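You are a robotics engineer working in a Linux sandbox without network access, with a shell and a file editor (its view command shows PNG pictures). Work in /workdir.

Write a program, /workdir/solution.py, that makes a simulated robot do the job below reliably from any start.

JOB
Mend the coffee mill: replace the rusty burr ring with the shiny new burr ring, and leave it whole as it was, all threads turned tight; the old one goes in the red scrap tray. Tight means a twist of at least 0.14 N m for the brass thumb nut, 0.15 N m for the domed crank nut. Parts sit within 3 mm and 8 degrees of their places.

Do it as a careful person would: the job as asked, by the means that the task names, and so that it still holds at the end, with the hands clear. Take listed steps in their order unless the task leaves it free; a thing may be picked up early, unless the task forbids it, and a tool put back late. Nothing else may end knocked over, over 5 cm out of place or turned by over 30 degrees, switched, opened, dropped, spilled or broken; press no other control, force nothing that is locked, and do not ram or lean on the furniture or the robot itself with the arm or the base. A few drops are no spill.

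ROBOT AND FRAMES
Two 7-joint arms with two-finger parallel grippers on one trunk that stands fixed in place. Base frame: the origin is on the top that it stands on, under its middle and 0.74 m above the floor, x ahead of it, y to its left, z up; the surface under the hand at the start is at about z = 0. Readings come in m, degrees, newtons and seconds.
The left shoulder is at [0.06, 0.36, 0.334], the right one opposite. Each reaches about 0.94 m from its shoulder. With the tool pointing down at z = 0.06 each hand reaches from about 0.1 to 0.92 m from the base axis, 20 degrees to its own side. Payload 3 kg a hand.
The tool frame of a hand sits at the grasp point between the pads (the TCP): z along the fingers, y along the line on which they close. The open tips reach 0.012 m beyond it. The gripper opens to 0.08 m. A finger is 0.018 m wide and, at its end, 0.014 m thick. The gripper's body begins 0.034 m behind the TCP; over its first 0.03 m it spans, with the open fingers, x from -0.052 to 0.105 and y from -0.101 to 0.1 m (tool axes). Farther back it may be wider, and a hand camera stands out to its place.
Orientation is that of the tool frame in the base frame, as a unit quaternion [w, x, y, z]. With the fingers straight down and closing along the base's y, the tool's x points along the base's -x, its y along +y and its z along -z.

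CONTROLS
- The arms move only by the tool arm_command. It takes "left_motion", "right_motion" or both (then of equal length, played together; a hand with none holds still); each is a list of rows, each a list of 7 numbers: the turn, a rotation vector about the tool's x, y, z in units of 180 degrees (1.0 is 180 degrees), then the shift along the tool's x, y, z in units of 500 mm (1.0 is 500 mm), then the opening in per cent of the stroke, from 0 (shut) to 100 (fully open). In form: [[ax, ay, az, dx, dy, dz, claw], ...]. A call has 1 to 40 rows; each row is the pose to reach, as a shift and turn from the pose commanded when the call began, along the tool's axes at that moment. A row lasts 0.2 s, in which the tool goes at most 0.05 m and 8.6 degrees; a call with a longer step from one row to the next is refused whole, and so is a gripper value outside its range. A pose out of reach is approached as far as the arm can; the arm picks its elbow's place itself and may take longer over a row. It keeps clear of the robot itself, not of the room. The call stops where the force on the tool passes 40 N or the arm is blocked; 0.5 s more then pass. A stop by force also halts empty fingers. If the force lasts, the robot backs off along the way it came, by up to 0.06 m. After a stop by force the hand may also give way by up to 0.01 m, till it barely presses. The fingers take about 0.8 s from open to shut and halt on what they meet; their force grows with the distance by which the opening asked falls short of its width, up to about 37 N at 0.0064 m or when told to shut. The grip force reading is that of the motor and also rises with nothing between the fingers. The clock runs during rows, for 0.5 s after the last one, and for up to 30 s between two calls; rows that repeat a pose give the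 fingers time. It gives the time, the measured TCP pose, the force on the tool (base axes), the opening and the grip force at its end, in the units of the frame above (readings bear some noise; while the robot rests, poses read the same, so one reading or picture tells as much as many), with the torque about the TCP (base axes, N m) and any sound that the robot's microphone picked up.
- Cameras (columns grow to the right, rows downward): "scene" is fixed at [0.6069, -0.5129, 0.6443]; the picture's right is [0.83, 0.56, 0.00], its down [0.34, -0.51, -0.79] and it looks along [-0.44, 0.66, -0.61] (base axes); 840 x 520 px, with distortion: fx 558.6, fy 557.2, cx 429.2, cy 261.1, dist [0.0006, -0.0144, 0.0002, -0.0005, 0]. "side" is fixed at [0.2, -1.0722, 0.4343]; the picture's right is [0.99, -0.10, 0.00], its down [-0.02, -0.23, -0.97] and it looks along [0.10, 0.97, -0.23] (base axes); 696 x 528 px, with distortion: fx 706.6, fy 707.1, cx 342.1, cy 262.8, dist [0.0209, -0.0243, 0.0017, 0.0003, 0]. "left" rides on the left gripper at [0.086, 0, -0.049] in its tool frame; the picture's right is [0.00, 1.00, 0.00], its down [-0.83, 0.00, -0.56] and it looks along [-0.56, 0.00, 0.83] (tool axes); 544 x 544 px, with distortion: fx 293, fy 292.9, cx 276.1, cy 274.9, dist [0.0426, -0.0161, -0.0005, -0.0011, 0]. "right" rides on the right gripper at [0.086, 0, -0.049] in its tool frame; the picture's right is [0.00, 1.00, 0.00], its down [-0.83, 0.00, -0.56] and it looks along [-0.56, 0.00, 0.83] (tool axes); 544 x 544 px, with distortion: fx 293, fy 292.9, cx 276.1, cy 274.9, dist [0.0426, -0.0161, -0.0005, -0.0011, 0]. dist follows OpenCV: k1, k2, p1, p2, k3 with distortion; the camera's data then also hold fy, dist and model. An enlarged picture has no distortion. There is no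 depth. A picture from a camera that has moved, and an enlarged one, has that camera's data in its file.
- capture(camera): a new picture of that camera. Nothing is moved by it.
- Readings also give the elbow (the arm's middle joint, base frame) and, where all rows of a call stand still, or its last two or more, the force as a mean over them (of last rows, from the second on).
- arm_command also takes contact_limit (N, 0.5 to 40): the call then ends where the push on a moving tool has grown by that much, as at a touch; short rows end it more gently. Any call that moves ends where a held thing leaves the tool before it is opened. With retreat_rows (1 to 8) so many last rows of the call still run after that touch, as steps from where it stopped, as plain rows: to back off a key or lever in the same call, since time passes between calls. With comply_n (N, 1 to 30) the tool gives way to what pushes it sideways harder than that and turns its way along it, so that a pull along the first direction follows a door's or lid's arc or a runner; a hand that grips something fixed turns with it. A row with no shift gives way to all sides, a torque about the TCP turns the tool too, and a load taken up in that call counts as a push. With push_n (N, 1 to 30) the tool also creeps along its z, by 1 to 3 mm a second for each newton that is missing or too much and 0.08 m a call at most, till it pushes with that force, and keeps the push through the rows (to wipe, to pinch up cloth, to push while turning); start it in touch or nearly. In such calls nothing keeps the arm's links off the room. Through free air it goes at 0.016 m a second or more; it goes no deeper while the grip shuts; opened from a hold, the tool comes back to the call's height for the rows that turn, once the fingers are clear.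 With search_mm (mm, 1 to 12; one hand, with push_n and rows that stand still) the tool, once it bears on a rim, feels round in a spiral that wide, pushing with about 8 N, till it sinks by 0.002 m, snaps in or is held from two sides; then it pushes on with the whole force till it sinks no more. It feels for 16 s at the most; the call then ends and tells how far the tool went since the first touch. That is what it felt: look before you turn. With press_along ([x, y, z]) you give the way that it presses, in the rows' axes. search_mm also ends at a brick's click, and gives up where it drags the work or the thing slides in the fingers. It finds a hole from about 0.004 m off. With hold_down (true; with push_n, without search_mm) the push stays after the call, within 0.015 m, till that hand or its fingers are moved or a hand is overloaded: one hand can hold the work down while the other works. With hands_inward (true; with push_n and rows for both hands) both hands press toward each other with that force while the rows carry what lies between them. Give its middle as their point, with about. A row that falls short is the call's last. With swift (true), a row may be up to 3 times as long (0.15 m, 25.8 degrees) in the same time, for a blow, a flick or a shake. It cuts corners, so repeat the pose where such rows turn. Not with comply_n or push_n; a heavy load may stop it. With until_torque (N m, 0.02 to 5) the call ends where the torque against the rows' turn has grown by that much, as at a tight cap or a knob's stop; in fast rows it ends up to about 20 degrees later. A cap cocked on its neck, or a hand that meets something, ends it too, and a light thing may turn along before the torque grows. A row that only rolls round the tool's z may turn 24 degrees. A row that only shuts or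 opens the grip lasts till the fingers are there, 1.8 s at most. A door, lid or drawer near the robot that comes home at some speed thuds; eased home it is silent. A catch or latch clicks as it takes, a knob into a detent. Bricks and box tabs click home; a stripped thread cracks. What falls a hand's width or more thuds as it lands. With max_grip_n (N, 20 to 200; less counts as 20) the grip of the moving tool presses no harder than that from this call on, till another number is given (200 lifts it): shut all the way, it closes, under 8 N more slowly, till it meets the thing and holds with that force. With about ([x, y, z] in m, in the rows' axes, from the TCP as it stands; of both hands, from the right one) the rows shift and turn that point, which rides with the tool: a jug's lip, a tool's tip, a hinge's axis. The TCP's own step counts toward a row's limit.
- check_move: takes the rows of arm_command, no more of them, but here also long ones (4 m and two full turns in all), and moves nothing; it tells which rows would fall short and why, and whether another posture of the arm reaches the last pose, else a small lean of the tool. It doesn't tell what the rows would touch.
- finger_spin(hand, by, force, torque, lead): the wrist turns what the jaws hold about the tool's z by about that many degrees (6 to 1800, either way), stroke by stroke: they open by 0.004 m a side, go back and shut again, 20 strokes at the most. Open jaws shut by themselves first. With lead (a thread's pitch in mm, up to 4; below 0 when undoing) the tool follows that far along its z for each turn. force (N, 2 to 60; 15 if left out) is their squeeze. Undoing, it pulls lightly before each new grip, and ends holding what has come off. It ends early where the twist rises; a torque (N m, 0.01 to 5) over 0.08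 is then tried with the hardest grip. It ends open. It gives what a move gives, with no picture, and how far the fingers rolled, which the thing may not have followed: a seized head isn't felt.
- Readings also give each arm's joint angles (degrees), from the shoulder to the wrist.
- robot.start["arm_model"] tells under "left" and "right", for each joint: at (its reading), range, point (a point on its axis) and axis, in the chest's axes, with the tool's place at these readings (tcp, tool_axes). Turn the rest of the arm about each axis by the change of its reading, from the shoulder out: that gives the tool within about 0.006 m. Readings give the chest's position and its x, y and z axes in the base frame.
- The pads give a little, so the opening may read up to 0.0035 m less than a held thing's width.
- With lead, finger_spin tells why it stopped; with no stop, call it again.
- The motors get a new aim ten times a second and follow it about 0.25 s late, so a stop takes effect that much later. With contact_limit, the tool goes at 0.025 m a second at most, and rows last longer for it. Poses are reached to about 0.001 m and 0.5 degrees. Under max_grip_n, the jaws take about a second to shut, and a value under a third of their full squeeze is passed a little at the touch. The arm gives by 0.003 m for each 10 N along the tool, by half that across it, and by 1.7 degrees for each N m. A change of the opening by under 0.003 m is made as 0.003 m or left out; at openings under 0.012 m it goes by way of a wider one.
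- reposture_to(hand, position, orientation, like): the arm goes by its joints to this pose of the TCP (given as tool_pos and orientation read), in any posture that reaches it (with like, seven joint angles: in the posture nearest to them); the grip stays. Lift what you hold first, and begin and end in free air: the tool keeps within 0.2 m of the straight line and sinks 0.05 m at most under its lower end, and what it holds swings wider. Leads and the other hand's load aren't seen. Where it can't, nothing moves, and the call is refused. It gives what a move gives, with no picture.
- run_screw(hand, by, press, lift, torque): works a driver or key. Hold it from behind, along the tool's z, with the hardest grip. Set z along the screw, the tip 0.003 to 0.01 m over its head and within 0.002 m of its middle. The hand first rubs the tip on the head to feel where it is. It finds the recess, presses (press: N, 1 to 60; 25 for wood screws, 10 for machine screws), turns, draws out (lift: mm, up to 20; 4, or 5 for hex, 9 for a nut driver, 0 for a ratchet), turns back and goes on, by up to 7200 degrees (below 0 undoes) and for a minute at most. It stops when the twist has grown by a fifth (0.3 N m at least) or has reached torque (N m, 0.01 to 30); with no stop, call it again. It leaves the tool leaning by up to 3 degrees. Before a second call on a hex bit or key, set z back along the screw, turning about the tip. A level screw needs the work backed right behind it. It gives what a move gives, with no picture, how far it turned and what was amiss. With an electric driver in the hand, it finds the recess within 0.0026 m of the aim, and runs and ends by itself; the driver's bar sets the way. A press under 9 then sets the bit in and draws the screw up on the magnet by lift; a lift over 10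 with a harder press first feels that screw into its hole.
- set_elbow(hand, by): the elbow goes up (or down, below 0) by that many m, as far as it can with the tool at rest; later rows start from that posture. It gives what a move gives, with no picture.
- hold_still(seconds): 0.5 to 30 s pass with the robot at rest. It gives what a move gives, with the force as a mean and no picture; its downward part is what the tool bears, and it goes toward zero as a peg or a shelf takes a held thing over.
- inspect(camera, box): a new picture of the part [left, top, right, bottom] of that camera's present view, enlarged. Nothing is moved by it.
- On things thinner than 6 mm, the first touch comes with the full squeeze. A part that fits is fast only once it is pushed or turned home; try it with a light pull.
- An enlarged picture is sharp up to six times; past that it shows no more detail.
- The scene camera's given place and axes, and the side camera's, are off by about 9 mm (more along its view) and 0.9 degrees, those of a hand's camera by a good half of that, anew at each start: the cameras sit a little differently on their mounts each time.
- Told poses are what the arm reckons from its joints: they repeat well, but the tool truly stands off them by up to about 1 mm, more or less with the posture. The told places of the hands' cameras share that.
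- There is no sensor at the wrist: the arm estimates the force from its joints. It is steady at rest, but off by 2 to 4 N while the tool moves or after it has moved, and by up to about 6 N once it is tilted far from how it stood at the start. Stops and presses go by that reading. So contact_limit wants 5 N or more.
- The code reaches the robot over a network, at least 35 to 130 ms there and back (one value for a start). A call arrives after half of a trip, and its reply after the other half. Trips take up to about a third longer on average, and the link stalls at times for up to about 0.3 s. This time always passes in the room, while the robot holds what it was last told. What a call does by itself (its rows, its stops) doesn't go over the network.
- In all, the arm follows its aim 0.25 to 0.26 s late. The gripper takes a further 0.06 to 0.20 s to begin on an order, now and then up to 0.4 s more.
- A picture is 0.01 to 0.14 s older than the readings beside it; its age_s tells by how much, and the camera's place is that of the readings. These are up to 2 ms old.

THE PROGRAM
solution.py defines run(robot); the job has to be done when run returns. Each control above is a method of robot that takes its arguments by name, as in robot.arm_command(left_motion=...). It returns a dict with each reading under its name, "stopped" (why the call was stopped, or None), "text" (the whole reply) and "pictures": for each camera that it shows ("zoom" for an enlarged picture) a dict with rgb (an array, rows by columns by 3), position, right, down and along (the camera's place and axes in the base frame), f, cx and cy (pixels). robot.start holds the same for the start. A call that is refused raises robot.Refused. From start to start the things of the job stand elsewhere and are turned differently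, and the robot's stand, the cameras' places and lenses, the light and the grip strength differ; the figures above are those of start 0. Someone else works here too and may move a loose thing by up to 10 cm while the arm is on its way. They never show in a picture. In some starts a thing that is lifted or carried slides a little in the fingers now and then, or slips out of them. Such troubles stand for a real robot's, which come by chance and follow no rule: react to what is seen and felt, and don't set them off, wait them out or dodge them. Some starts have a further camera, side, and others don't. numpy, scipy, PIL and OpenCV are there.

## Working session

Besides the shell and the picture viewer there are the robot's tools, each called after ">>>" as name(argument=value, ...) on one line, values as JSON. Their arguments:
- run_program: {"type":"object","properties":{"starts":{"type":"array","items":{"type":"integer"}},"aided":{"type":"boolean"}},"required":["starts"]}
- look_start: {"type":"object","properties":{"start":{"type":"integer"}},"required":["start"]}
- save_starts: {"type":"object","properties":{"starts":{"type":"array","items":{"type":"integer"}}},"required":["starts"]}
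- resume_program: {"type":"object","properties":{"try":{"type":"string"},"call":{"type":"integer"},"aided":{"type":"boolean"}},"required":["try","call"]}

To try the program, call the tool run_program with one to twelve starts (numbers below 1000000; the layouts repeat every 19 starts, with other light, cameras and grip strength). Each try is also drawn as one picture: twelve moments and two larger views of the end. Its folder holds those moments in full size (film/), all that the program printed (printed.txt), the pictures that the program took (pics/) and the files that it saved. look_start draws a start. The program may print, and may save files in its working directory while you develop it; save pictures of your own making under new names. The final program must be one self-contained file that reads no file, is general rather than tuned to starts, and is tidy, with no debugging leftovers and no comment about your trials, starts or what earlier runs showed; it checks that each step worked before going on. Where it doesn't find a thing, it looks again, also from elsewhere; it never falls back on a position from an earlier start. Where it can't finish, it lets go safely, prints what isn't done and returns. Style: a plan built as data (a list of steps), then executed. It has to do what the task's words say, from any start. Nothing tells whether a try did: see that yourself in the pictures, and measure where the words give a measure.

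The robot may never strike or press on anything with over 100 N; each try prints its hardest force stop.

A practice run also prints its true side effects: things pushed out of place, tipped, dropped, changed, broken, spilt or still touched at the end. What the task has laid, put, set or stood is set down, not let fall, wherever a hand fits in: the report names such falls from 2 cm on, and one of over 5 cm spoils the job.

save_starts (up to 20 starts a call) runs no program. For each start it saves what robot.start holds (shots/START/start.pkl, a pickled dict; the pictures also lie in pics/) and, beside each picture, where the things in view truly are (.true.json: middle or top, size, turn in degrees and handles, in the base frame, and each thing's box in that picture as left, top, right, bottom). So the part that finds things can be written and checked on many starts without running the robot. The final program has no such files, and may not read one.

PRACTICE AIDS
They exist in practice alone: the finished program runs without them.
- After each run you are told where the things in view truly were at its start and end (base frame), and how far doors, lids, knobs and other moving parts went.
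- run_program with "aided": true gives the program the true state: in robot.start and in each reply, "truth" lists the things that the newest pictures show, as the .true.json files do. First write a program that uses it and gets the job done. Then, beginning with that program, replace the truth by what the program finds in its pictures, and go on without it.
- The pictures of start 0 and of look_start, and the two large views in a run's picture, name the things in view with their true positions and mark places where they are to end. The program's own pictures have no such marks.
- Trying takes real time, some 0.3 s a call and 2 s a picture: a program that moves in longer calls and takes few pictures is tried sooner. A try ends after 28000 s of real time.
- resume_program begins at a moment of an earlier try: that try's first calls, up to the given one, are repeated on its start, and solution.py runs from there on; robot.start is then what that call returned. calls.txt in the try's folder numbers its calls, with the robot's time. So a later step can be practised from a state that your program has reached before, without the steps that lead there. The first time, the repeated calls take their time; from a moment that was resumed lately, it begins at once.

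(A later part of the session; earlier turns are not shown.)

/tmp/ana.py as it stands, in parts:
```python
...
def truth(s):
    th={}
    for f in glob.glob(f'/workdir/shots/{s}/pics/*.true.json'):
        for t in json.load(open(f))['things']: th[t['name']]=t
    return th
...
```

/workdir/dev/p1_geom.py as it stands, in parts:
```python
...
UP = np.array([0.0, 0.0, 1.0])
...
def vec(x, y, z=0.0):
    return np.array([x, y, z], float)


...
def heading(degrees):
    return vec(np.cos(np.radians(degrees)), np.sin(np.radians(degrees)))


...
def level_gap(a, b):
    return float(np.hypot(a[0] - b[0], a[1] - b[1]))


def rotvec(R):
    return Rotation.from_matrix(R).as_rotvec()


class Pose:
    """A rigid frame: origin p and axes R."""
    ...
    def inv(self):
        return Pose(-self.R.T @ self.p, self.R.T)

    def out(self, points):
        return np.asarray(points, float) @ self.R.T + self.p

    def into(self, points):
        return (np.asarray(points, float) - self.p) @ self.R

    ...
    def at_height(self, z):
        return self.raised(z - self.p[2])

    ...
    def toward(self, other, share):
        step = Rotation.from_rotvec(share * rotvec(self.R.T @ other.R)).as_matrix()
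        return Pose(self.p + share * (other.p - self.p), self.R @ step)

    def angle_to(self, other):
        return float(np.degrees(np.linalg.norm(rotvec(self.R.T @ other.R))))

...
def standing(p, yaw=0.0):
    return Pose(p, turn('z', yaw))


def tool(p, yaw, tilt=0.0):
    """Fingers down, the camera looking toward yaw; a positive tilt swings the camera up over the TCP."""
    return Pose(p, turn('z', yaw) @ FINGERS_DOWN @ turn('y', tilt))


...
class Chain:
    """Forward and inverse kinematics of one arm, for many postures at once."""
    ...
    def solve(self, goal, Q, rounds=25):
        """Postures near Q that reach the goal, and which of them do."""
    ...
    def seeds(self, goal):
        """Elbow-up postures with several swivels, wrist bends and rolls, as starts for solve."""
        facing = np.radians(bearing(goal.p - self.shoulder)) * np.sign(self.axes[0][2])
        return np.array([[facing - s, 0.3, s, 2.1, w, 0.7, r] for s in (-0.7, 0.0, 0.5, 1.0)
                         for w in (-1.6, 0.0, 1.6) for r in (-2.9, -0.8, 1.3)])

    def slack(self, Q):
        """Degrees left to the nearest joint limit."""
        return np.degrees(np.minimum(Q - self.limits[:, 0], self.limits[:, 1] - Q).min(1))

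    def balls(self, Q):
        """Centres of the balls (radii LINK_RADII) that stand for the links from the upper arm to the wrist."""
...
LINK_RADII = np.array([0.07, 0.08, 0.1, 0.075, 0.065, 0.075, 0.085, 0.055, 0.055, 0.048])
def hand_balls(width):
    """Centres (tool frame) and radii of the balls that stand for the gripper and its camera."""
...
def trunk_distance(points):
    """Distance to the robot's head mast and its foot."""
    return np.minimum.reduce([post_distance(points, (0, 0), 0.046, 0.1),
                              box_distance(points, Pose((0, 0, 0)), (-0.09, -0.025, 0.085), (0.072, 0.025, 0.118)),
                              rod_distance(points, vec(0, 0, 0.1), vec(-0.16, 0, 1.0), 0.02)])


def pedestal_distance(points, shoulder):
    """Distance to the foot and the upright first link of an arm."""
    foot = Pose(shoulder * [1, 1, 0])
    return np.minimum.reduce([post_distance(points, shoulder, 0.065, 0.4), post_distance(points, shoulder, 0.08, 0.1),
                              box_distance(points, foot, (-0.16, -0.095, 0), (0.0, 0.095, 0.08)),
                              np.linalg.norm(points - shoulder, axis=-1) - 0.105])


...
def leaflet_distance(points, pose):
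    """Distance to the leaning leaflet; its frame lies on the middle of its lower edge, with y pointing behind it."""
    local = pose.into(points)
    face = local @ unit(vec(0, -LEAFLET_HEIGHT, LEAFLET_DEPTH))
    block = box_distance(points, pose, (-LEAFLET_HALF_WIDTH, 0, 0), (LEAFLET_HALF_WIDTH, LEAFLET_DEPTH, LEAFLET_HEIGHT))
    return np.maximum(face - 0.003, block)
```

View /tmp/m.png

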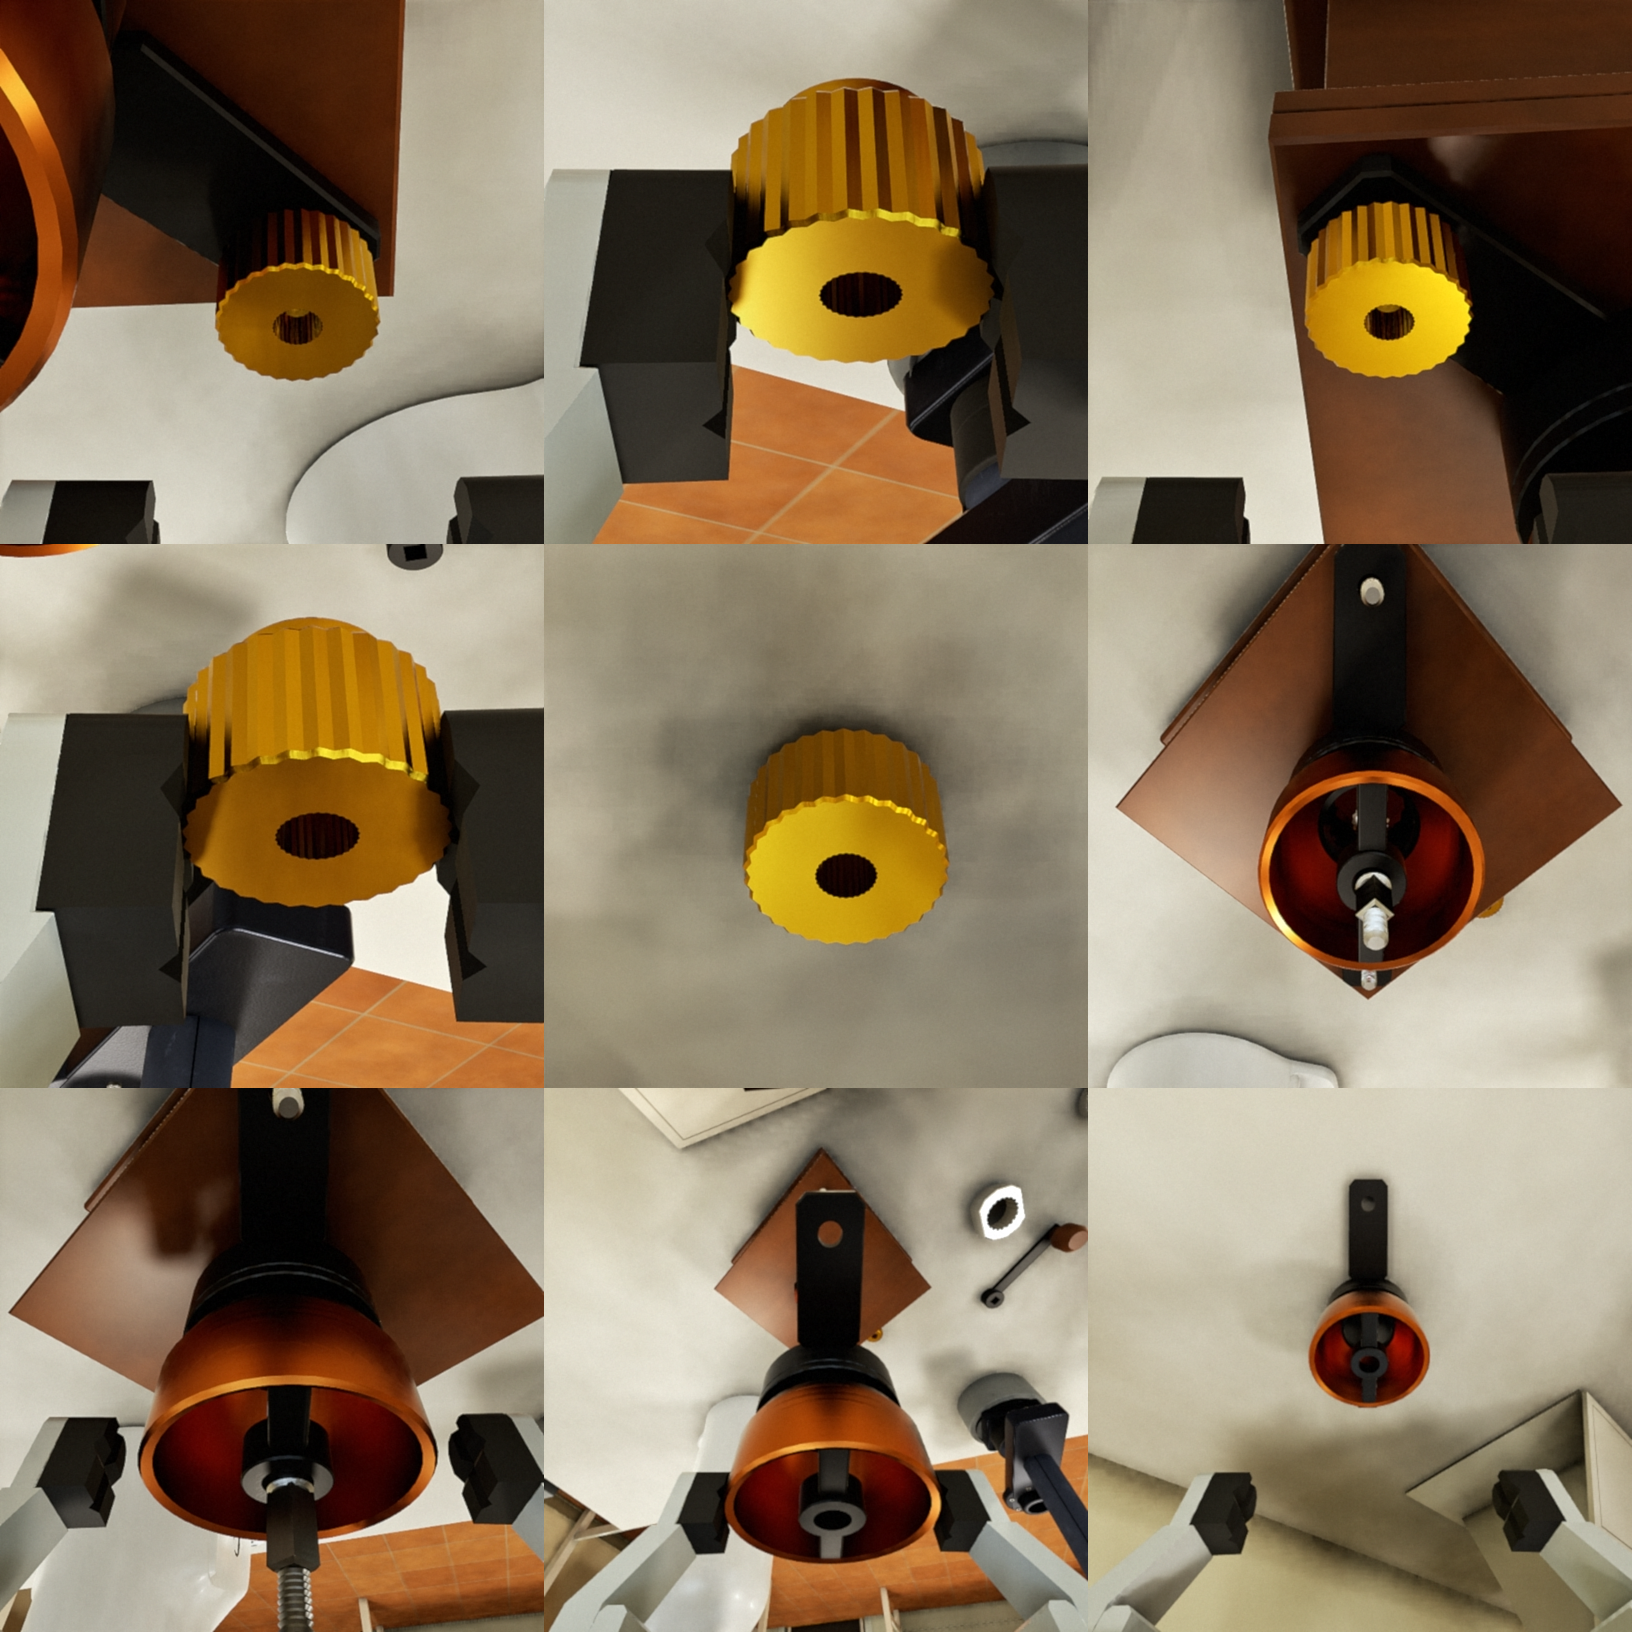

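View /tmp/m2.png

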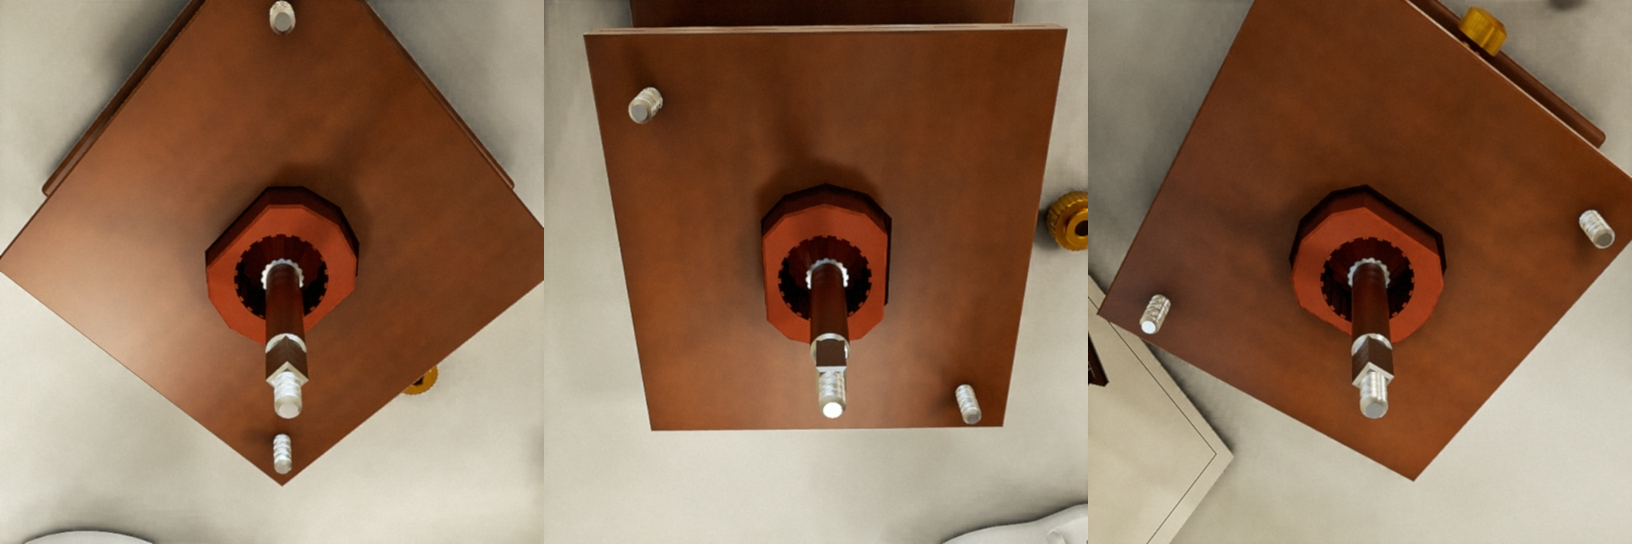

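```bash
cd /workdir; cat runs/014_start3/pics/138_zoom.json; echo; cat runs/014_start3/pics/128_right.json; echo; python3 - <<'EOF'
import sys; sys.path.insert(0,'/tmp')
from ana import *
for s in range(19):
    T=truth(s); b=T['coffee mill box']; r=T['shiny new burr ring']; l=T['leaflet']; t=T['scrap']
    c=vec(*b['centre'][:2]); y=b['yaw']
    n=[c+0.068*heading(y+45+a) for a in (0,180)]
    print(s,'mill',c[:2],y,'dL',[round(level_gap(p,(0.06,0.36)),3) for p in [c]+n],'dR',[round(level_gap(p,(0.06,-0.36)),2) for p in n],'ring',r['centre'][:2],r['yaw'],'tray',t['top'][:2],t['yaw'],'leaf',l['centre'][:2],l['yaw'])
EOF
cp /tmp/ana.py dev/ana.py
```

```text
{"position": [0.3556, 0.1433, 0.3098], "right": [-0.3247, -0.9459, 0.0024], "down": [-0.7818, 0.2697, 0.5621], "along": [-0.5323, 0.1806, -0.8271], "f": 729.0, "cx": 276.6, "cy": 425.7, "age_s": 0.038}
{"position": [0.3566, 0.1428, 0.3296], "right": [-0.3246, -0.9459, 0.0004], "down": [-0.7808, 0.2681, 0.5644], "along": [-0.534, 0.1829, -0.8256], "f": 293.0, "cx": 276.1, "cy": 274.9, "fy": 292.9, "dist": [0.0426, -0.0161, -0.0005, -0.0011, 0], "model": "radial", "age_s": 0.049}
0 mill [0.241 0.198] -144.0 dL [0.243, 0.286, 0.214] dR [0.52, 0.65] ring [0.106, 0.12] -4.0 tray [0.283, -0.126] -125.0 leaf [0.587, 0.307] -70.0
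1 mill [0.21  0.128] -113.0 dL [0.276, 0.343, 0.21] dR [0.46, 0.56] ring [0.19, -0.068] -121.0 tray [0.334, -0.085] 10.0 leaf [0.653, 0.033] -90.0
2 mill [0.399 0.042] -89.0 dL [0.465, 0.533, 0.397] dR [0.53, 0.53] ring [0.293, -0.081] -68.0 tray [0.176, -0.129] -72.0 leaf [0.603, 0.057] -86.0
3 mill [0.275 0.17 ] -64.0 dL [0.287, 0.351, 0.226] dR [0.58, 0.57] ring [0.262, -0.001] 11.0 tray [0.176, -0.197] -63.0 leaf [0.49, 0.045] -92.0
4 mill [0.206 0.02 ] -76.0 dL [0.37, 0.427, 0.317] dR [0.4, 0.42] ring [0.089, -0.128] -68.0 tray [0.331, -0.286] -84.0 leaf [0.554, 0.088] -98.0
5 mill [0.13  0.101] -24.0 dL [0.268, 0.27, 0.283] dR [0.5, 0.44] ring [0.306, 0.22] -110.0 tray [0.32, 0.031] -3.0 leaf [0.6, 0.319] -102.0
6 mill [0.272 0.172] -85.0 dL [0.283, 0.351, 0.215] dR [0.56, 0.6] ring [0.055, 0.222] -87.0 tray [0.276, -0.087] -102.0 leaf [0.596, 0.172] -93.0
7 mill [0.359 0.208] -77.0 dL [0.335, 0.403, 0.268] dR [0.64, 0.65] ring [0.286, 0.073] -162.0 tray [0.138, 0.01] 162.0 leaf [0.587, 0.208] -97.0
8 mill [0.259 0.105] -108.0 dL [0.323, 0.39, 0.257] dR [0.47, 0.55] ring [0.14, -0.045] 103.0 tray [0.316, -0.133] -50.0 leaf [0.567, 0.069] -83.0
9 mill [0.185 0.121] -42.0 dL [0.27, 0.304, 0.249] dR [0.52, 0.48] ring [0.388, 0.109] 154.0 tray [0.251, -0.158] -53.0 leaf [0.573, 0.0] -83.0
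10 mill [0.136 0.149] -107.0 dL [0.224, 0.292, 0.157] dR [0.46, 0.57] ring [0.194, -0.026] 159.0 tray [0.382, 0.053] -77.0 leaf [0.598, 0.022] -83.0
11 mill [0.272 0.345] -133.0 dL [0.213, 0.23, 0.216] dR [0.67, 0.8] ring [0.381, 0.139] 0.0 tray [0.168, 0.023] -121.0 leaf [0.562, 0.236] -94.0
12 mill [0.178 0.181] -112.0 dL [0.214, 0.282, 0.148] dR [0.5, 0.61] ring [0.316, -0.047] -126.0 tray [0.062, -0.169] 40.0 leaf [0.517, -0.033] -79.0
13 mill [0.19  0.123] -107.0 dL [0.27, 0.338, 0.202] dR [0.45, 0.55] ring [0.175, -0.058] 72.0 tray [0.35, -0.092] 180.0 leaf [0.574, 0.111] -83.0
14 mill [0.171 0.028] -64.0 dL [0.35, 0.395, 0.313] dR [0.41, 0.41] ring [0.031, -0.101] -47.0 tray [0.394, 0.112] 4.0 leaf [0.62, 0.058] -85.0
15 mill [0.164 0.184] -132.0 dL [0.204, 0.267, 0.148] dR [0.49, 0.62] ring [0.434, 0.063] 36.0 tray [0.208, -0.179] 84.0 leaf [0.601, -0.009] -86.0
16 mill [0.202 0.122] -97.0 dL [0.277, 0.345, 0.21] dR [0.47, 0.54] ring [0.44, 0.043] 176.0 tray [0.374, -0.258] 53.0 leaf [0.613, 0.075] -91.0
17 mill [0.351 0.201] -64.0 dL [0.332, 0.399, 0.265] dR [0.65, 0.63] ring [0.193, 0.225] 117.0 tray [0.298, -0.017] -142.0 leaf [0.617, 0.143] -99.0
18 mill [0.225 0.08 ] -120.0 dL [0.325, 0.391, 0.26] dR [0.42, 0.53] ring [0.059, 0.176] -91.0 tray [0.377, -0.211] -104.0 leaf [0.587, 0.038] -90.0
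```

```bash
cd /workdir; python3 - <<'EOF'
import cv2,glob,numpy as np
ims=[]
for s in range(19):
    f=f'shots/{s}/pics/000_right.png'
    im=cv2.resize(cv2.imread(f),(320,320),interpolation=cv2.INTER_AREA); cv2.putText(im,str(s),(5,25),0,0.8,(255,0,255),2); ims.append(im)
ims.append(np.zeros_like(ims[0]))
cv2.imwrite('/tmp/m.png',np.vstack([np.hstack(ims[i:i+5]) for i in range(0,20,5)]))
EOF
```

```text
(no output)
```

View /tmp/m.png

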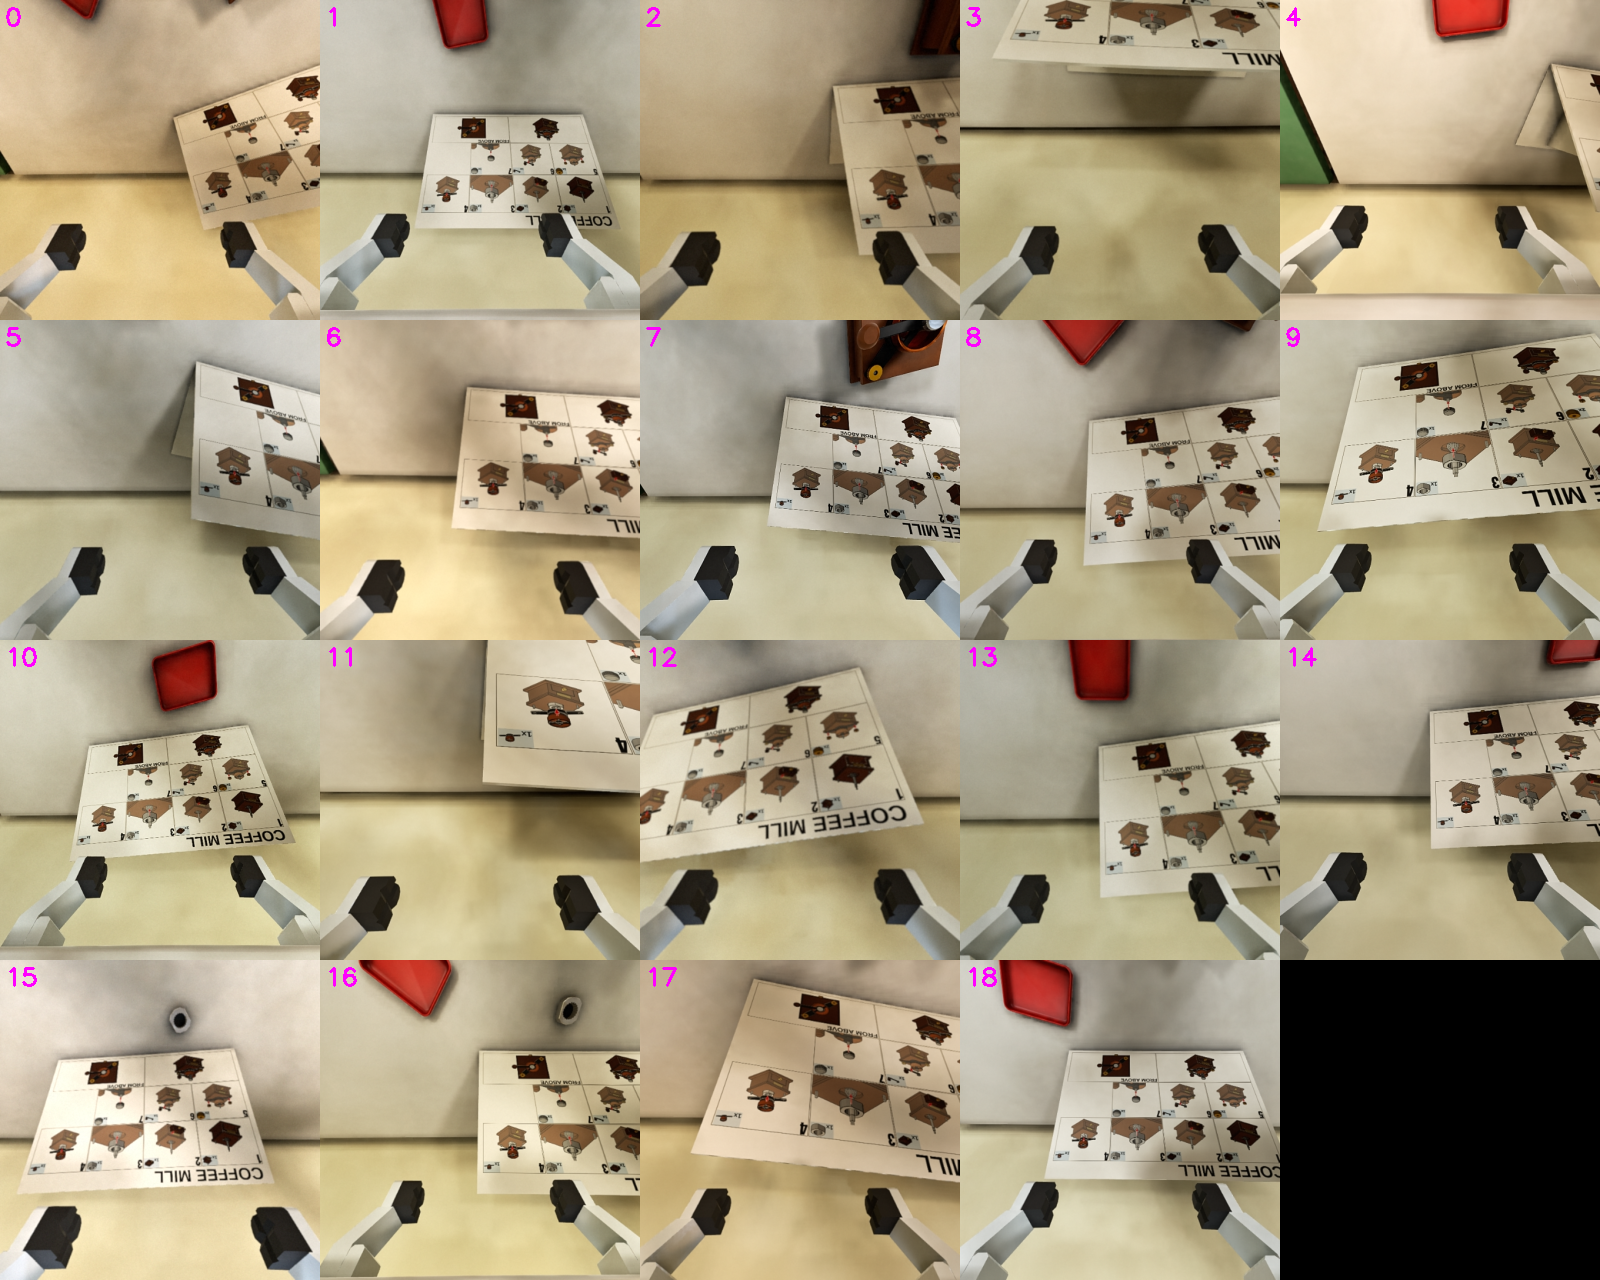

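```bash
cd /workdir; python3 - <<'EOF'
import sys; sys.path.insert(0,'dev')
from ana import *
for s in list(range(20))+[24,29,30,33,43]:
    st=pickle.load(open(f'shots/{s}/start.pkl','rb'))
    p=st['pictures']['right']; w,x,y,z=st['right_orientation']
    T=Pose(st['right_tool_pos'],Rotation.from_quat([x,y,z,w]).as_matrix())
    C=T.inv()@Pose(p['position'],np.array([p['right'],p['down'],p['along']]).T)
    print(s,C.p.round(4),C.R[:,2].round(3),C.R[:,0].round(3),p['f'],p['cx'],p['cy'],p['rgb'].shape,np.round(p['dist'],3),list(st['pictures']),st['right_tool_pos'],st['left_tool_pos'],np.round(st['chest position'],3))
print(p.keys())
EOF
```

```text
0 [ 0.086  -0.0002 -0.0499] [-0.564 -0.001  0.826] [-0.002  1.    -0.001] 293.0 276.1 274.9 (544, 544, 3) [ 0.043 -0.016 -0.    -0.001  0.   ] ['scene', 'right', 'left', 'side'] [0.4833, 0.0391, 0.4278] [0.386, 0.4655, 0.4169] [ 0.    -0.     0.334]
1 [ 0.0855  0.0001 -0.05  ] [-0.561  0.001  0.828] [ 0.     1.    -0.002] 293.0 276.1 274.9 (544, 544, 3) [ 0.043 -0.016 -0.    -0.001  0.   ] ['scene', 'right', 'left', 'side'] [0.4832, -0.0447, 0.4294] [0.486, 0.4087, 0.379] [-0.    -0.     0.334]
2 [ 0.0861  0.0001 -0.0496] [-0.562  0.     0.827] [0.002 1.    0.001] 293.0 276.1 274.9 (544, 544, 3) [ 0.043 -0.016 -0.    -0.001  0.   ] ['scene', 'right', 'left', 'side'] [0.5344, -0.2251, 0.3407] [0.5159, 0.2298, 0.3601] [-0.    -0.     0.334]
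3 [ 0.0854  0.0001 -0.0496] [-0.562 -0.001  0.827] [-0.002  1.    -0.   ] 293.0 276.1 274.9 (544, 544, 3) [ 0.043 -0.016 -0.    -0.001  0.   ] ['scene', 'right', 'left', 'side'] [0.6086, -0.0398, 0.4159] [0.4554, 0.4938, 0.3532] [0.    0.    0.334]
4 [ 0.0857  0.0001 -0.0496] [-0.562 -0.002  0.827] [-0.001  1.     0.001] 293.0 276.1 274.9 (544, 544, 3) [ 0.043 -0.016 -0.    -0.001  0.   ] ['scene', 'right', 'left', 'side'] [0.4823, -0.3386, 0.3624] [0.5568, 0.0564, 0.3513] [-0.    -0.     0.334]
5 [ 0.0862 -0.0006 -0.05  ] [-0.562 -0.001  0.827] [-0.     1.     0.001] 293.0 276.1 274.9 (544, 544, 3) [ 0.043 -0.016 -0.    -0.001  0.   ] ['scene', 'right', 'left', 'side'] [0.5545, 0.0766, 0.3558] [0.4057, 0.5351, 0.4025] [-0.    -0.     0.334]
6 [ 0.0857 -0.0002 -0.0497] [-0.563 -0.     0.827] [0.001 1.    0.   ] 293.0 276.1 274.9 (544, 544, 3) [ 0.043 -0.016 -0.    -0.001  0.   ] ['scene', 'right', 'left', 'side'] [0.5347, 0.0015, 0.3932] [0.4474, 0.5011, 0.3295] [-0.     0.     0.334]
7 [ 0.0854  0.     -0.0499] [-0.562  0.     0.827] [ 0.  1. -0.] 293.0 276.1 274.9 (544, 544, 3) [ 0.043 -0.016 -0.    -0.001  0.   ] ['scene', 'right', 'left', 'side'] [0.4822, 0.0554, 0.4121] [0.4141, 0.5264, 0.3854] [0.    0.    0.334]
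8 [ 0.0865  0.0001 -0.0498] [-0.563  0.001  0.826] [0.002 1.    0.   ] 293.0 276.1 274.9 (544, 544, 3) [ 0.043 -0.016 -0.    -0.001  0.   ] ['scene', 'right', 'left', 'side'] [0.4795, -0.073, 0.3612] [0.5282, 0.3276, 0.421] [-0.    -0.     0.334]
9 [ 0.0857 -0.0001 -0.0498] [-0.563  0.002  0.827] [ 0.002  1.    -0.002] 293.0 276.1 274.9 (544, 544, 3) [ 0.043 -0.016 -0.    -0.001  0.   ] ['scene', 'right', 'left', 'side'] [0.5829, -0.0643, 0.3494] [0.4638, 0.486, 0.3546] [ 0.    -0.     0.334]
10 [ 0.0857  0.0003 -0.0496] [-0.563  0.001  0.827] [ 0.     1.    -0.002] 293.0 276.1 274.9 (544, 544, 3) [ 0.043 -0.016 -0.    -0.001  0.   ] ['scene', 'right', 'left', 'side'] [0.4856, 0.0057, 0.4246] [0.37, 0.5496, 0.4322] [ 0.    -0.     0.334]
11 [ 0.0857 -0.0003 -0.0496] [-0.563 -0.     0.827] [0.001 1.    0.001] 293.0 276.1 274.9 (544, 544, 3) [ 0.043 -0.016 -0.    -0.001  0.   ] ['scene', 'right', 'left', 'side'] [0.6327, 0.0199, 0.326] [0.4601, 0.5028, 0.3484] [ 0.    -0.     0.334]
12 [ 0.0856 -0.0003 -0.0499] [-0.562  0.002  0.827] [ 0.001  1.    -0.001] 293.0 276.1 274.9 (544, 544, 3) [ 0.043 -0.016 -0.    -0.001  0.   ] ['scene', 'right', 'left', 'side'] [0.4828, 0.0479, 0.3703] [0.3731, 0.504, 0.4324] [ 0.    -0.     0.334]
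13 [ 0.0864 -0.0002 -0.0499] [-0.562 -0.     0.827] [-0.  1.  0.] 293.0 276.1 274.9 (544, 544, 3) [ 0.043 -0.016 -0.    -0.001  0.   ] ['scene', 'right', 'left', 'side'] [0.4818, -0.0596, 0.357] [0.5018, 0.4463, 0.3243] [ 0.    -0.     0.334]
14 [ 0.0861  0.0003 -0.0498] [-0.562 -0.     0.827] [-0.002  1.    -0.001] 293.0 276.1 274.9 (544, 544, 3) [ 0.043 -0.016 -0.    -0.001  0.   ] ['scene', 'right', 'left', 'side'] [0.5689, -0.1332, 0.3888] [0.4948, 0.3336, 0.4128] [0.    0.    0.334]
15 [ 0.0861 -0.0002 -0.0498] [-0.564 -0.     0.826] [-0.001  1.    -0.   ] 293.0 276.1 274.9 (544, 544, 3) [ 0.043 -0.016 -0.    -0.001  0.   ] ['scene', 'right', 'left', 'side'] [0.4842, 0.029, 0.4099] [0.3958, 0.5427, 0.383] [-0.    -0.     0.334]
16 [ 0.0861  0.0001 -0.0492] [-0.563 -0.     0.827] [-0.001  1.    -0.   ] 293.0 276.1 274.9 (544, 544, 3) [ 0.043 -0.016 -0.    -0.001  0.   ] ['scene', 'right', 'left', 'side'] [0.5217, -0.1252, 0.3655] [0.4611, 0.3882, 0.3249] [-0.    -0.     0.334]
17 [ 0.086  -0.0007 -0.0495] [-0.562  0.     0.828] [0. 1. 0.] 293.0 276.1 274.9 (544, 544, 3) [ 0.043 -0.016 -0.    -0.001  0.   ] ['scene', 'right', 'left', 'side'] [0.614, 0.0296, 0.3349] [0.4568, 0.5071, 0.3263] [ 0.    -0.     0.334]
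18 [ 0.0858  0.0004 -0.0496] [-0.564  0.001  0.826] [ 0.001  1.    -0.   ] 293.0 276.1 274.9 (544, 544, 3) [ 0.043 -0.016 -0.    -0.001  0.   ] ['scene', 'right', 'left', 'side'] [0.4835, -0.0369, 0.4036] [0.4057, 0.334, 0.4209] [-0.     0.     0.334]
19 [ 0.0863 -0.0001 -0.0495] [-0.563 -0.001  0.826] [-0.001  1.     0.001] 293.0 276.1 274.9 (544, 544, 3) [ 0.043 -0.016 -0.    -0.001  0.   ] ['scene', 'right', 'left', 'side'] [0.574, 0.1055, 0.362] [0.4528, 0.4963, 0.3618] [ 0.    -0.     0.334]
24 [ 0.0864  0.0002 -0.0499] [-0.561 -0.002  0.828] [-0.003  1.     0.   ] 293.0 276.1 274.9 (544, 544, 3) [ 0.043 -0.016 -0.    -0.001  0.   ] ['scene', 'right', 'left', 'side'] [0.4851, 0.0119, 0.4193] [0.3928, 0.4871, 0.3894] [0.    0.    0.334]
29 [ 0.0866  0.0004 -0.0499] [-0.562 -0.     0.827] [-0.001  1.    -0.   ] 293.0 276.1 274.9 (544, 544, 3) [ 0.043 -0.016 -0.    -0.001  0.   ] ['scene', 'right', 'left', 'side'] [0.6268, 0.0066, 0.3451] [0.3863, 0.5616, 0.4321] [0.    0.    0.334]
30 [ 0.0863  0.0005 -0.05  ] [-0.562 -0.001  0.827] [-0.001  1.     0.   ] 293.0 276.1 274.9 (544, 544, 3) [ 0.043 -0.016 -0.    -0.001  0.   ] ['scene', 'right', 'left', 'side'] [0.4776, 0.0845, 0.371] [0.3904, 0.5372, 0.4186] [-0.    -0.     0.334]
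33 [ 0.0855 -0.     -0.0497] [-0.562 -0.     0.827] [-0.001  1.     0.   ] 293.0 276.1 274.9 (544, 544, 3) [ 0.043 -0.016 -0.    -0.001  0.   ] ['scene', 'right', 'left', 'side'] [0.5317, -0.1912, 0.3454] [0.4746, 0.224, 0.3243] [ 0.    -0.     0.334]
43 [ 0.086  -0.0004 -0.0497] [-0.564  0.     0.826] [ 0.  1. -0.] 293.0 276.1 274.9 (544, 544, 3) [ 0.043 -0.016 -0.    -0.001  0.   ] ['scene', 'right', 'left', 'side'] [0.531, 0.0678, 0.394] [0.4518, 0.4868, 0.4137] [-0.     0.     0.334]
dict_keys(['position', 'right', 'down', 'along', 'f', 'cx', 'cy', 'fy', 'dist', 'model', 'age_s', 'rgb'])
```

```bash
cd /workdir; cat > dev/p2_arm.py <<'EOF'


# ---------------------------------------------------------------- driving an arm

ROW_SHIFT, ROW_TURN, ROW_ROLL, MAX_ROWS, FULL_OPENING = 0.04, 8.0, 23.9, 40, 0.08


class Trouble(Exception):
    """A step did not go as planned."""


def between(start, goal, shift=ROW_SHIFT, angle=ROW_TURN):
    """Poses along the straight way from start to goal, one for each row."""
    count = int(max(1, np.ceil(np.linalg.norm(goal.p - start.p) / shift), np.ceil(start.angle_to(goal) / angle - 1e-6)))
    return [start.toward(goal, (i + 1) / count) for i in range(count)]


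class Arm:
    """One arm: its last readings, the pose it was last told (aim), and its moves."""

    def __init__(self, robot, side):
        self.robot, self.side, self.chain = robot, side, Chain(robot.start, side)
        self.note(robot.start)
        self.aim, self.opening = self.pose, self.width

    def note(self, reply):
        w, x, y, z = reply[self.side + '_orientation']
        self.reply = reply
        self.pose = Pose(reply[self.side + '_tool_pos'], Rotation.from_quat([x, y, z, w]).as_matrix())
        self.joints = np.radians(reply[self.side + '_joint angles'])
        self.width = reply[self.side + '_gripper_width']
        self.force = np.array(reply[self.side + '_ft_force'])
        self.torque = np.array(reply[self.side + '_wrist_torque'])

    def rows(self, path):
        rows = []
        for pose, opening in path:
            local = self.aim.inv() @ pose
            rows.append([*(rotvec(local.R) / np.pi).tolist(), *(local.p / 0.5).tolist(), float(100 * opening / FULL_OPENING)])
        return {self.side + '_motion': rows}

    def reaches(self, poses):
        """Whether the robot says that it can pass through these poses from where it stands."""
        return 'fall short' not in self.robot.check_move(**self.rows([(pose, self.opening) for pose in poses]))['text']

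    def play(self, path, **limits):
        """Runs a list of (pose, opening) and tells whether it ran to its end."""
        for first in range(0, len(path), MAX_ROWS):
            part = path[first:first + MAX_ROWS]
            self.note(self.robot.arm_command(**self.rows(part), **limits))
            self.aim, self.opening = part[-1]
            if self.reply['stopped'] or 'out of reach' in self.reply['text']:
                self.aim = self.pose
                return False
        return True

    def go(self, goal, opening=None, shift=ROW_SHIFT, angle=ROW_TURN, rest=0, **limits):
        opening = self.opening if opening is None else opening
        return self.play([(pose, opening) for pose in between(self.aim, goal, shift, angle) + [goal] * rest], **limits)

    def grip(self, opening):
        return self.play([(self.aim, opening)])

    def swing(self, goal, joints):
        x, y, z, w = Rotation.from_matrix(goal.R).as_quat().tolist()
        self.note(self.robot.reposture_to(hand=self.side, position=goal.p.tolist(), orientation=[w, x, y, z],
                                          like=np.degrees(joints).tolist()))
        self.aim = self.pose if self.reply['stopped'] else goal
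        return not self.reply['stopped']
EOF
cat > dev/x_lib.py <<'EOF'

# ---- experiment helpers
import json
MODEL={'arm_model': {'left': {'at': [-18.2, -23.7, -0.48, 140.03, -0.21, 63.66, -18.55], 'range': [[-164.0, 164.0], [-99.0, 99.0], [-164.0, 164.0], [6.0, 174.0], [-164.0, 164.0], [-33.0, 179.0], [-209.0, 119.0]], 'point': [[0.06, 0.36, 0.0], [0.06, 0.36, 0.0], [-0.0607, 0.3203, 0.2894], [0.0109, 0.3446, 0.3225], [0.3718, 0.4659, 0.2262], [0.3718, 0.4659, 0.2262], [0.4552, 0.4939, 0.1192]], 'axis': [[0.0, 0.0, -1.0], [-0.3123, 0.95, 0.0], [0.3818, 0.1255, -0.9157], [-0.3195, 0.9476, -0.0033], [-0.8497, -0.285, 0.4436], [-0.318, 0.9481, -0.0001], [-0.0002, 0.0, 1.0]], 'tcp': [0.4553, 0.4939, 0.0192], 'tool_axes': [[-1.0, 0.0001, -0.0002], [0.0001, 1.0, 0.0], [0.0002, 0.0, -1.0]]}, 'right': {'at': [25.69, 13.66, 5.26, 88.35, -1.26, 78.06, 31.08], 'range': [[-164.0, 164.0], [-99.0, 99.0], [-164.0, 164.0], [6.0, 174.0], [-164.0, 164.0], [-33.0, 179.0], [-209.0, 119.0]], 'point': [[0.06, -0.36, 0.0], [0.06, -0.36, 0.0], [0.1273, -0.3276, 0.3071], [0.1959, -0.2862, 0.2877], [0.5333, -0.0851, 0.2888], [0.5333, -0.0851, 0.2888], [0.6086, -0.0397, 0.1818]], 'axis': [[0.0, 0.0, 1.0], [-0.4336, 0.9011, 0.0], [0.2128, 0.1024, 0.9717], [-0.5121, 0.8587, 0.0217], [0.8379, 0.5049, -0.2072], [-0.5161, 0.8565, 0.0001], [-0.0003, 0.0, -1.0]], 'tcp': [0.6086, -0.0397, 0.0818], 'tool_axes': [[-1.0, 0.0002, 0.0003], [0.0002, 1.0, 0.0], [-0.0003, 0.0, -1.0]]}}, 'chest axes': [[1.0, 0.0, 0.0], [0.0, 1.0, 0.0], [0.0, 0.0, 1.0]], 'chest position': [0.0001, 0.0004, 0.3341]}
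class Resumed:
    def __init__(s,robot):
        s._r=robot; s.start=dict(robot.start if 'right_tool_pos' in robot.start else robot.hold_still(seconds=0.5))
        if 'arm_model' not in s.start: s.start.update(MODEL)
        s.Refused=robot.Refused
    def __getattr__(s,n): return getattr(s._r,n)
def extra(r):
    return ' | '.join(l for l in r['text'].split('\n') if not l.startswith(('left_','right_','chest','time','head','stops so far'))).split('joints allow')[0]
def show(A,tag='',*names):
    e=np.degrees(rotvec(A.pose.R@A.aim.R.T))
    print(f"{tag} t{A.reply['time']} p{A.pose.p.round(4)} err{((A.pose.p-A.aim.p)*1000).round(1)} {e.round(1)} F{A.force} T{A.torque} w{A.width} J{np.degrees(A.joints).round().astype(int).tolist()}",A.reply['stopped'] or '',extra(A.reply)[:300])
    tr(A.reply,*names)
def tr(r,*names):
    for x in r.get('truth',[]):
        if any(n in x['name'] for n in names): print('   T',x['name'],x.get('centre'),x.get('yaw'),x.get('tilt'),x.get('foot_top_z'))
def zoom(A,X=None,half=105):
    if X is None: u=(276,410)
    else:
        d=A.pose.into(X)-[0.086,0,-0.049]; z=d@[-0.5639,0,0.8259]
        u=(276+293*d[1]/z,275+293*(d@[-0.8259,0,-0.5639])/z)
    u=np.clip(u,half,544-half)
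    return A.robot.inspect(camera=A.side,box=[int(u[0]-half),int(u[1]-half),int(u[0]+half),int(u[1]+half)])
def best_posture(K,path,leaf,width=0.04,other=(0.06,0.36,0.334)):
    other=np.array(other)
    Q,ok=K.solve(path[0],K.seeds(path[0]),40); Q=Q[ok]
    if not len(Q): return None
    Q0=Q.copy(); slack=np.full(len(Q),999.); clear=np.full(len(Q),1.)
    hb,hr=hand_balls(width)
    for g in path:
        Q,ok=K.solve(g,Q,10); slack=np.minimum(slack,np.where(ok,K.slack(Q),-1))
        B=K.balls(Q); 
        d=np.minimum.reduce([trunk_distance(B),pedestal_distance(B,other),leaflet_distance(B,leaf),B[...,2]])-LINK_RADII
        d2=pedestal_distance(B[:,5:],K.shoulder)-LINK_RADII[5:]
        P=g.out(hb); h=(np.minimum.reduce([trunk_distance(P),pedestal_distance(P,other),pedestal_distance(P,K.shoulder),leaflet_distance(P,leaf)])-hr).min()
        clear=np.minimum(clear,np.minimum(np.minimum(d.min(1),d2.min(1)),h))
    sc=np.minimum(slack/15,1)*1+np.minimum(clear/0.04,1)-0.002*np.abs(np.degrees(Q0[:,2]))-0.001*np.abs(np.degrees(Q0[:,4]))-5*(slack<1)-5*(clear<0)
    i=sc.argmax(); return Q0[i],round(slack[i]),round(clear[i]*1000)
def visit(A,path,leaf,tag='visit'):
    q,s,c=best_posture(A.chain,path,leaf); A.swing(path[0],q); show(A,f'{tag} slack{s} clear{c} q{np.degrees(q).round()}')
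    print('   reaches',A.reaches(path[1:]))
EOF
cat dev/p1_geom.py dev/p2_arm.py dev/x_lib.py > /tmp/xl.py; python3 - <<'EOF'
import sys; sys.path.insert(0,'/tmp')
from xl import *
K=Chain(MODEL,'right'); leaf=standing(vec(0.49,0.045),-92)@Pose((0,-0.0965,0))
c=vec(0.2745,0.171)
def f(path):
    r=best_posture(K,path,leaf); return r and (np.degrees(r[0]).round(),r[1:])
for y in (-64,116): print(y,f([tool(c+z*UP+0.006*heading(y),y,45) for z in (0.22,0.16,0.106)]))
for y in (-63,117,27,207): print('tray',y,f([tool(vec(0.176,-0.197)+z*UP+0.006*heading(y),y,45) for z in (0.22,0.12,0.03)]))
for y in (11,191): print('new',y,f([tool(vec(0.262,-0.001)+z*UP,y) for z in (0.22,0.12,0.015)]))
for y in (11,191): print('new tilt',y,f([tool(vec(0.262,-0.001)+z*UP,y,45) for z in (0.22,0.12,0.024)]))
for p in [(0.36,0.36),(0.3,0.4),(0.33,-0.3),(0.5,-0.25)]:
  for y in (-90,-45,0,90,135,180): print('stage',p,y,f([tool(vec(*p)+z*UP,y,45) for z in (0.22,0.12,0.024)]))
EOF
```

```text
-64 (array([ 66.,   8.,  -3., 132.,  77.,  36.,  62.]), (42, 85))
116 (array([ 77.,  34.,   1.,  88., -27.,  96., -31.]), (56, -19))
tray -63 None
tray 117 (array([ 77., -30.,   4., 167., -24.,  82., -26.]), (5, 22))
tray 27 (array([ 40., -21.,   3., 160.,  12.,  86.,  10.]), (12, 62))
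tray 207 None
new 11 (array([ 60., -13.,   1., 152.,   0.,  41.,  49.]), (20, 80))
new 191 (array([  62.,  -13.,   -1.,  152.,   -0.,   41., -130.]), (20, 56))
new tilt 11 (array([ 53.,   7.,  -4., 128.,  26.,  84.,  25.]), (45, 27))
new tilt 191 (array([ 71., -16.,  -3., 160., -80.,  38., -56.]), (14, 16))
stage (0.36, 0.36) -90 (array([73., 37., -4., 93., 69., 18., 99.]), (20, 17))
stage (0.36, 0.36) -45 (array([53., 45.,  9., 75., 46., 57., 79.]), (33, -8))
stage (0.36, 0.36) 0 None
stage (0.36, 0.36) 90 None
stage (0.36, 0.36) 135 None
stage (0.36, 0.36) 180 (array([ 78.,  45.,  -4.,  75., -50.,  58., -78.]), (33, -22))
stage (0.3, 0.4) -90 (array([  28.,   57.,   51.,   90.,  -63.,   13., -164.]), (24, 28))
stage (0.3, 0.4) -45 (array([60., 47.,  9., 73., 47., 53., 83.]), (31, 41))
stage (0.3, 0.4) 0 None
stage (0.3, 0.4) 90 None
stage (0.3, 0.4) 135 None
stage (0.3, 0.4) 180 (array([ 84.,  52.,  -4.,  63., -46.,  65., -79.]), (26, -68))
stage (0.33, -0.3) -90 (array([-59., -46.,  47., 169.,  68.,  91.,  32.]), (5, 47))
stage (0.33, -0.3) -45 (array([ -4., -15.,  -2., 155.,  27.,  79.,  25.]), (18, 75))
stage (0.33, -0.3) 0 (array([  8.,  -8.,   0., 146.,   6.,  87.,   5.]), (26, 35))
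stage (0.33, -0.3) 90 (array([ 32., -22.,   2., 162., -36.,  73., -34.]), (12, 26))
stage (0.33, -0.3) 135 (array([-38., -31.,  88., 157., 152., -31., 119.]), (-1, -23))
stage (0.33, -0.3) 180 (array([  -3.,  -43.,   20.,  173., -164.,   -5.,    2.]), (-1, -31))
stage (0.5, -0.25) -90 (array([ -5.,  -3.,   5., 144.,  58.,  57.,  49.]), (30, 44))
stage (0.5, -0.25) -45 (array([  6.,  11.,  -5., 123.,  32.,  82.,  31.]), (50, 30))
stage (0.5, -0.25) 0 (array([  9.,  19.,   2., 109.,   7.,  96.,   9.]), (59, -21))
stage (0.5, -0.25) 90 (array([ 31.,   6.,  -3., 131., -40.,  73., -39.]), (43, -62))
stage (0.5, -0.25) 135 (array([ 27.,  -7.,  -4., 150., -71.,  45., -54.]), (24, -43))
stage (0.5, -0.25) 180 (array([ -35.,  -10.,   46.,  146., -144.,    3.,  -23.]), (10, -17))
```

```bash
cd /workdir; cat dev/p1_geom.py dev/p2_arm.py dev/x_lib.py > solution.py; cat >> solution.py <<'EOF'
def run(robot):
    robot=Resumed(robot); A=Arm(robot,'right'); leaf=standing(vec(0.49,0.045),-92)@Pose((0,-0.0965,0))
    c=vec(0.2745,0.171); y=-64
    G=lambda c,y,z: tool(c+z*UP+0.006*heading(y),y,45)
    A.go(A.aim.at_height(0.3))
    visit(A,[G(c,y,z) for z in (0.24,0.16,0.106)],leaf); A.grip(0.05); zoom(A,c+0.1*UP,130)
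    A.go(G(c,y,0.15),shift=0.02); show(A,'mid','box'); zoom(A,c+0.1*UP,150)
    A.go(G(c,y,0.106),shift=0.006); show(A,'down','box','rusty'); zoom(A,None,120)
    A.grip(0); show(A,'grip','box','rusty'); zoom(A,None,120)
    A.go(G(c,y,0.12),shift=0.002); show(A,'lift','box','rusty')
    A.go(G(c,y,0.21),shift=0.01); show(A,'lift','box','rusty'); zoom(A,None,120)
    A.go(G(c,y,0.26))
    t=vec(0.176,-0.197)
    visit(A,[G(t,27,z) for z in (0.24,0.12,0.028)],leaf); robot.capture(camera='right')
    A.go(G(t,27,0.04)); A.go(G(t,27,0.0285),shift=0.0015); show(A,'tray','rusty','tray'); A.grip(0.05); show(A,'open','rusty','tray')
    A.go(G(t,27,0.1)); zoom(A,t,150); A.go(G(t,27,0.24))
    visit(A,[G(c,y,z) for z in (0.24,0.16,0.106)],leaf); zoom(A,c+0.09*UP,130)
    n=vec(0.262,-0.001)
    visit(A,[G(n,11,z) for z in (0.24,0.12,0.024)],leaf); A.go(G(n,11,0.08)); zoom(A,n+0.02*UP,90)
    A.go(G(n,11,0.024),shift=0.01); show(A,'down','new'); zoom(A,None,120); A.grip(0); show(A,'grip','new'); zoom(A,None,120)
    A.go(G(n,11,0.24)); show(A,'up','new')
    visit(A,[G(c,y,z) for z in (0.24,0.16,0.106)],leaf); A.go(G(c,y,0.205)); show(A,'above','new','box'); zoom(A,None,120)
    A.go(G(c,y,0.15),shift=0.01); show(A,'on spindle','new','box'); zoom(A,None,120)
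    A.go(G(c,y,0.122),shift=0.005); show(A,'near','new','box'); zoom(A,None,120)
    for z in (0.116,0.112,0.109,0.106,0.104):
        A.go(G(c,y,z),shift=0.001,rest=2); show(A,f'z{z}','new','box')
    A.grip(0.05); show(A,'open','new','box'); zoom(A,None,120)
    A.go(G(c,y,0.24),shift=0.02); show(A,'away','new','box'); zoom(A,c+0.1*UP,130)
EOF
```

```text
(no output)
```

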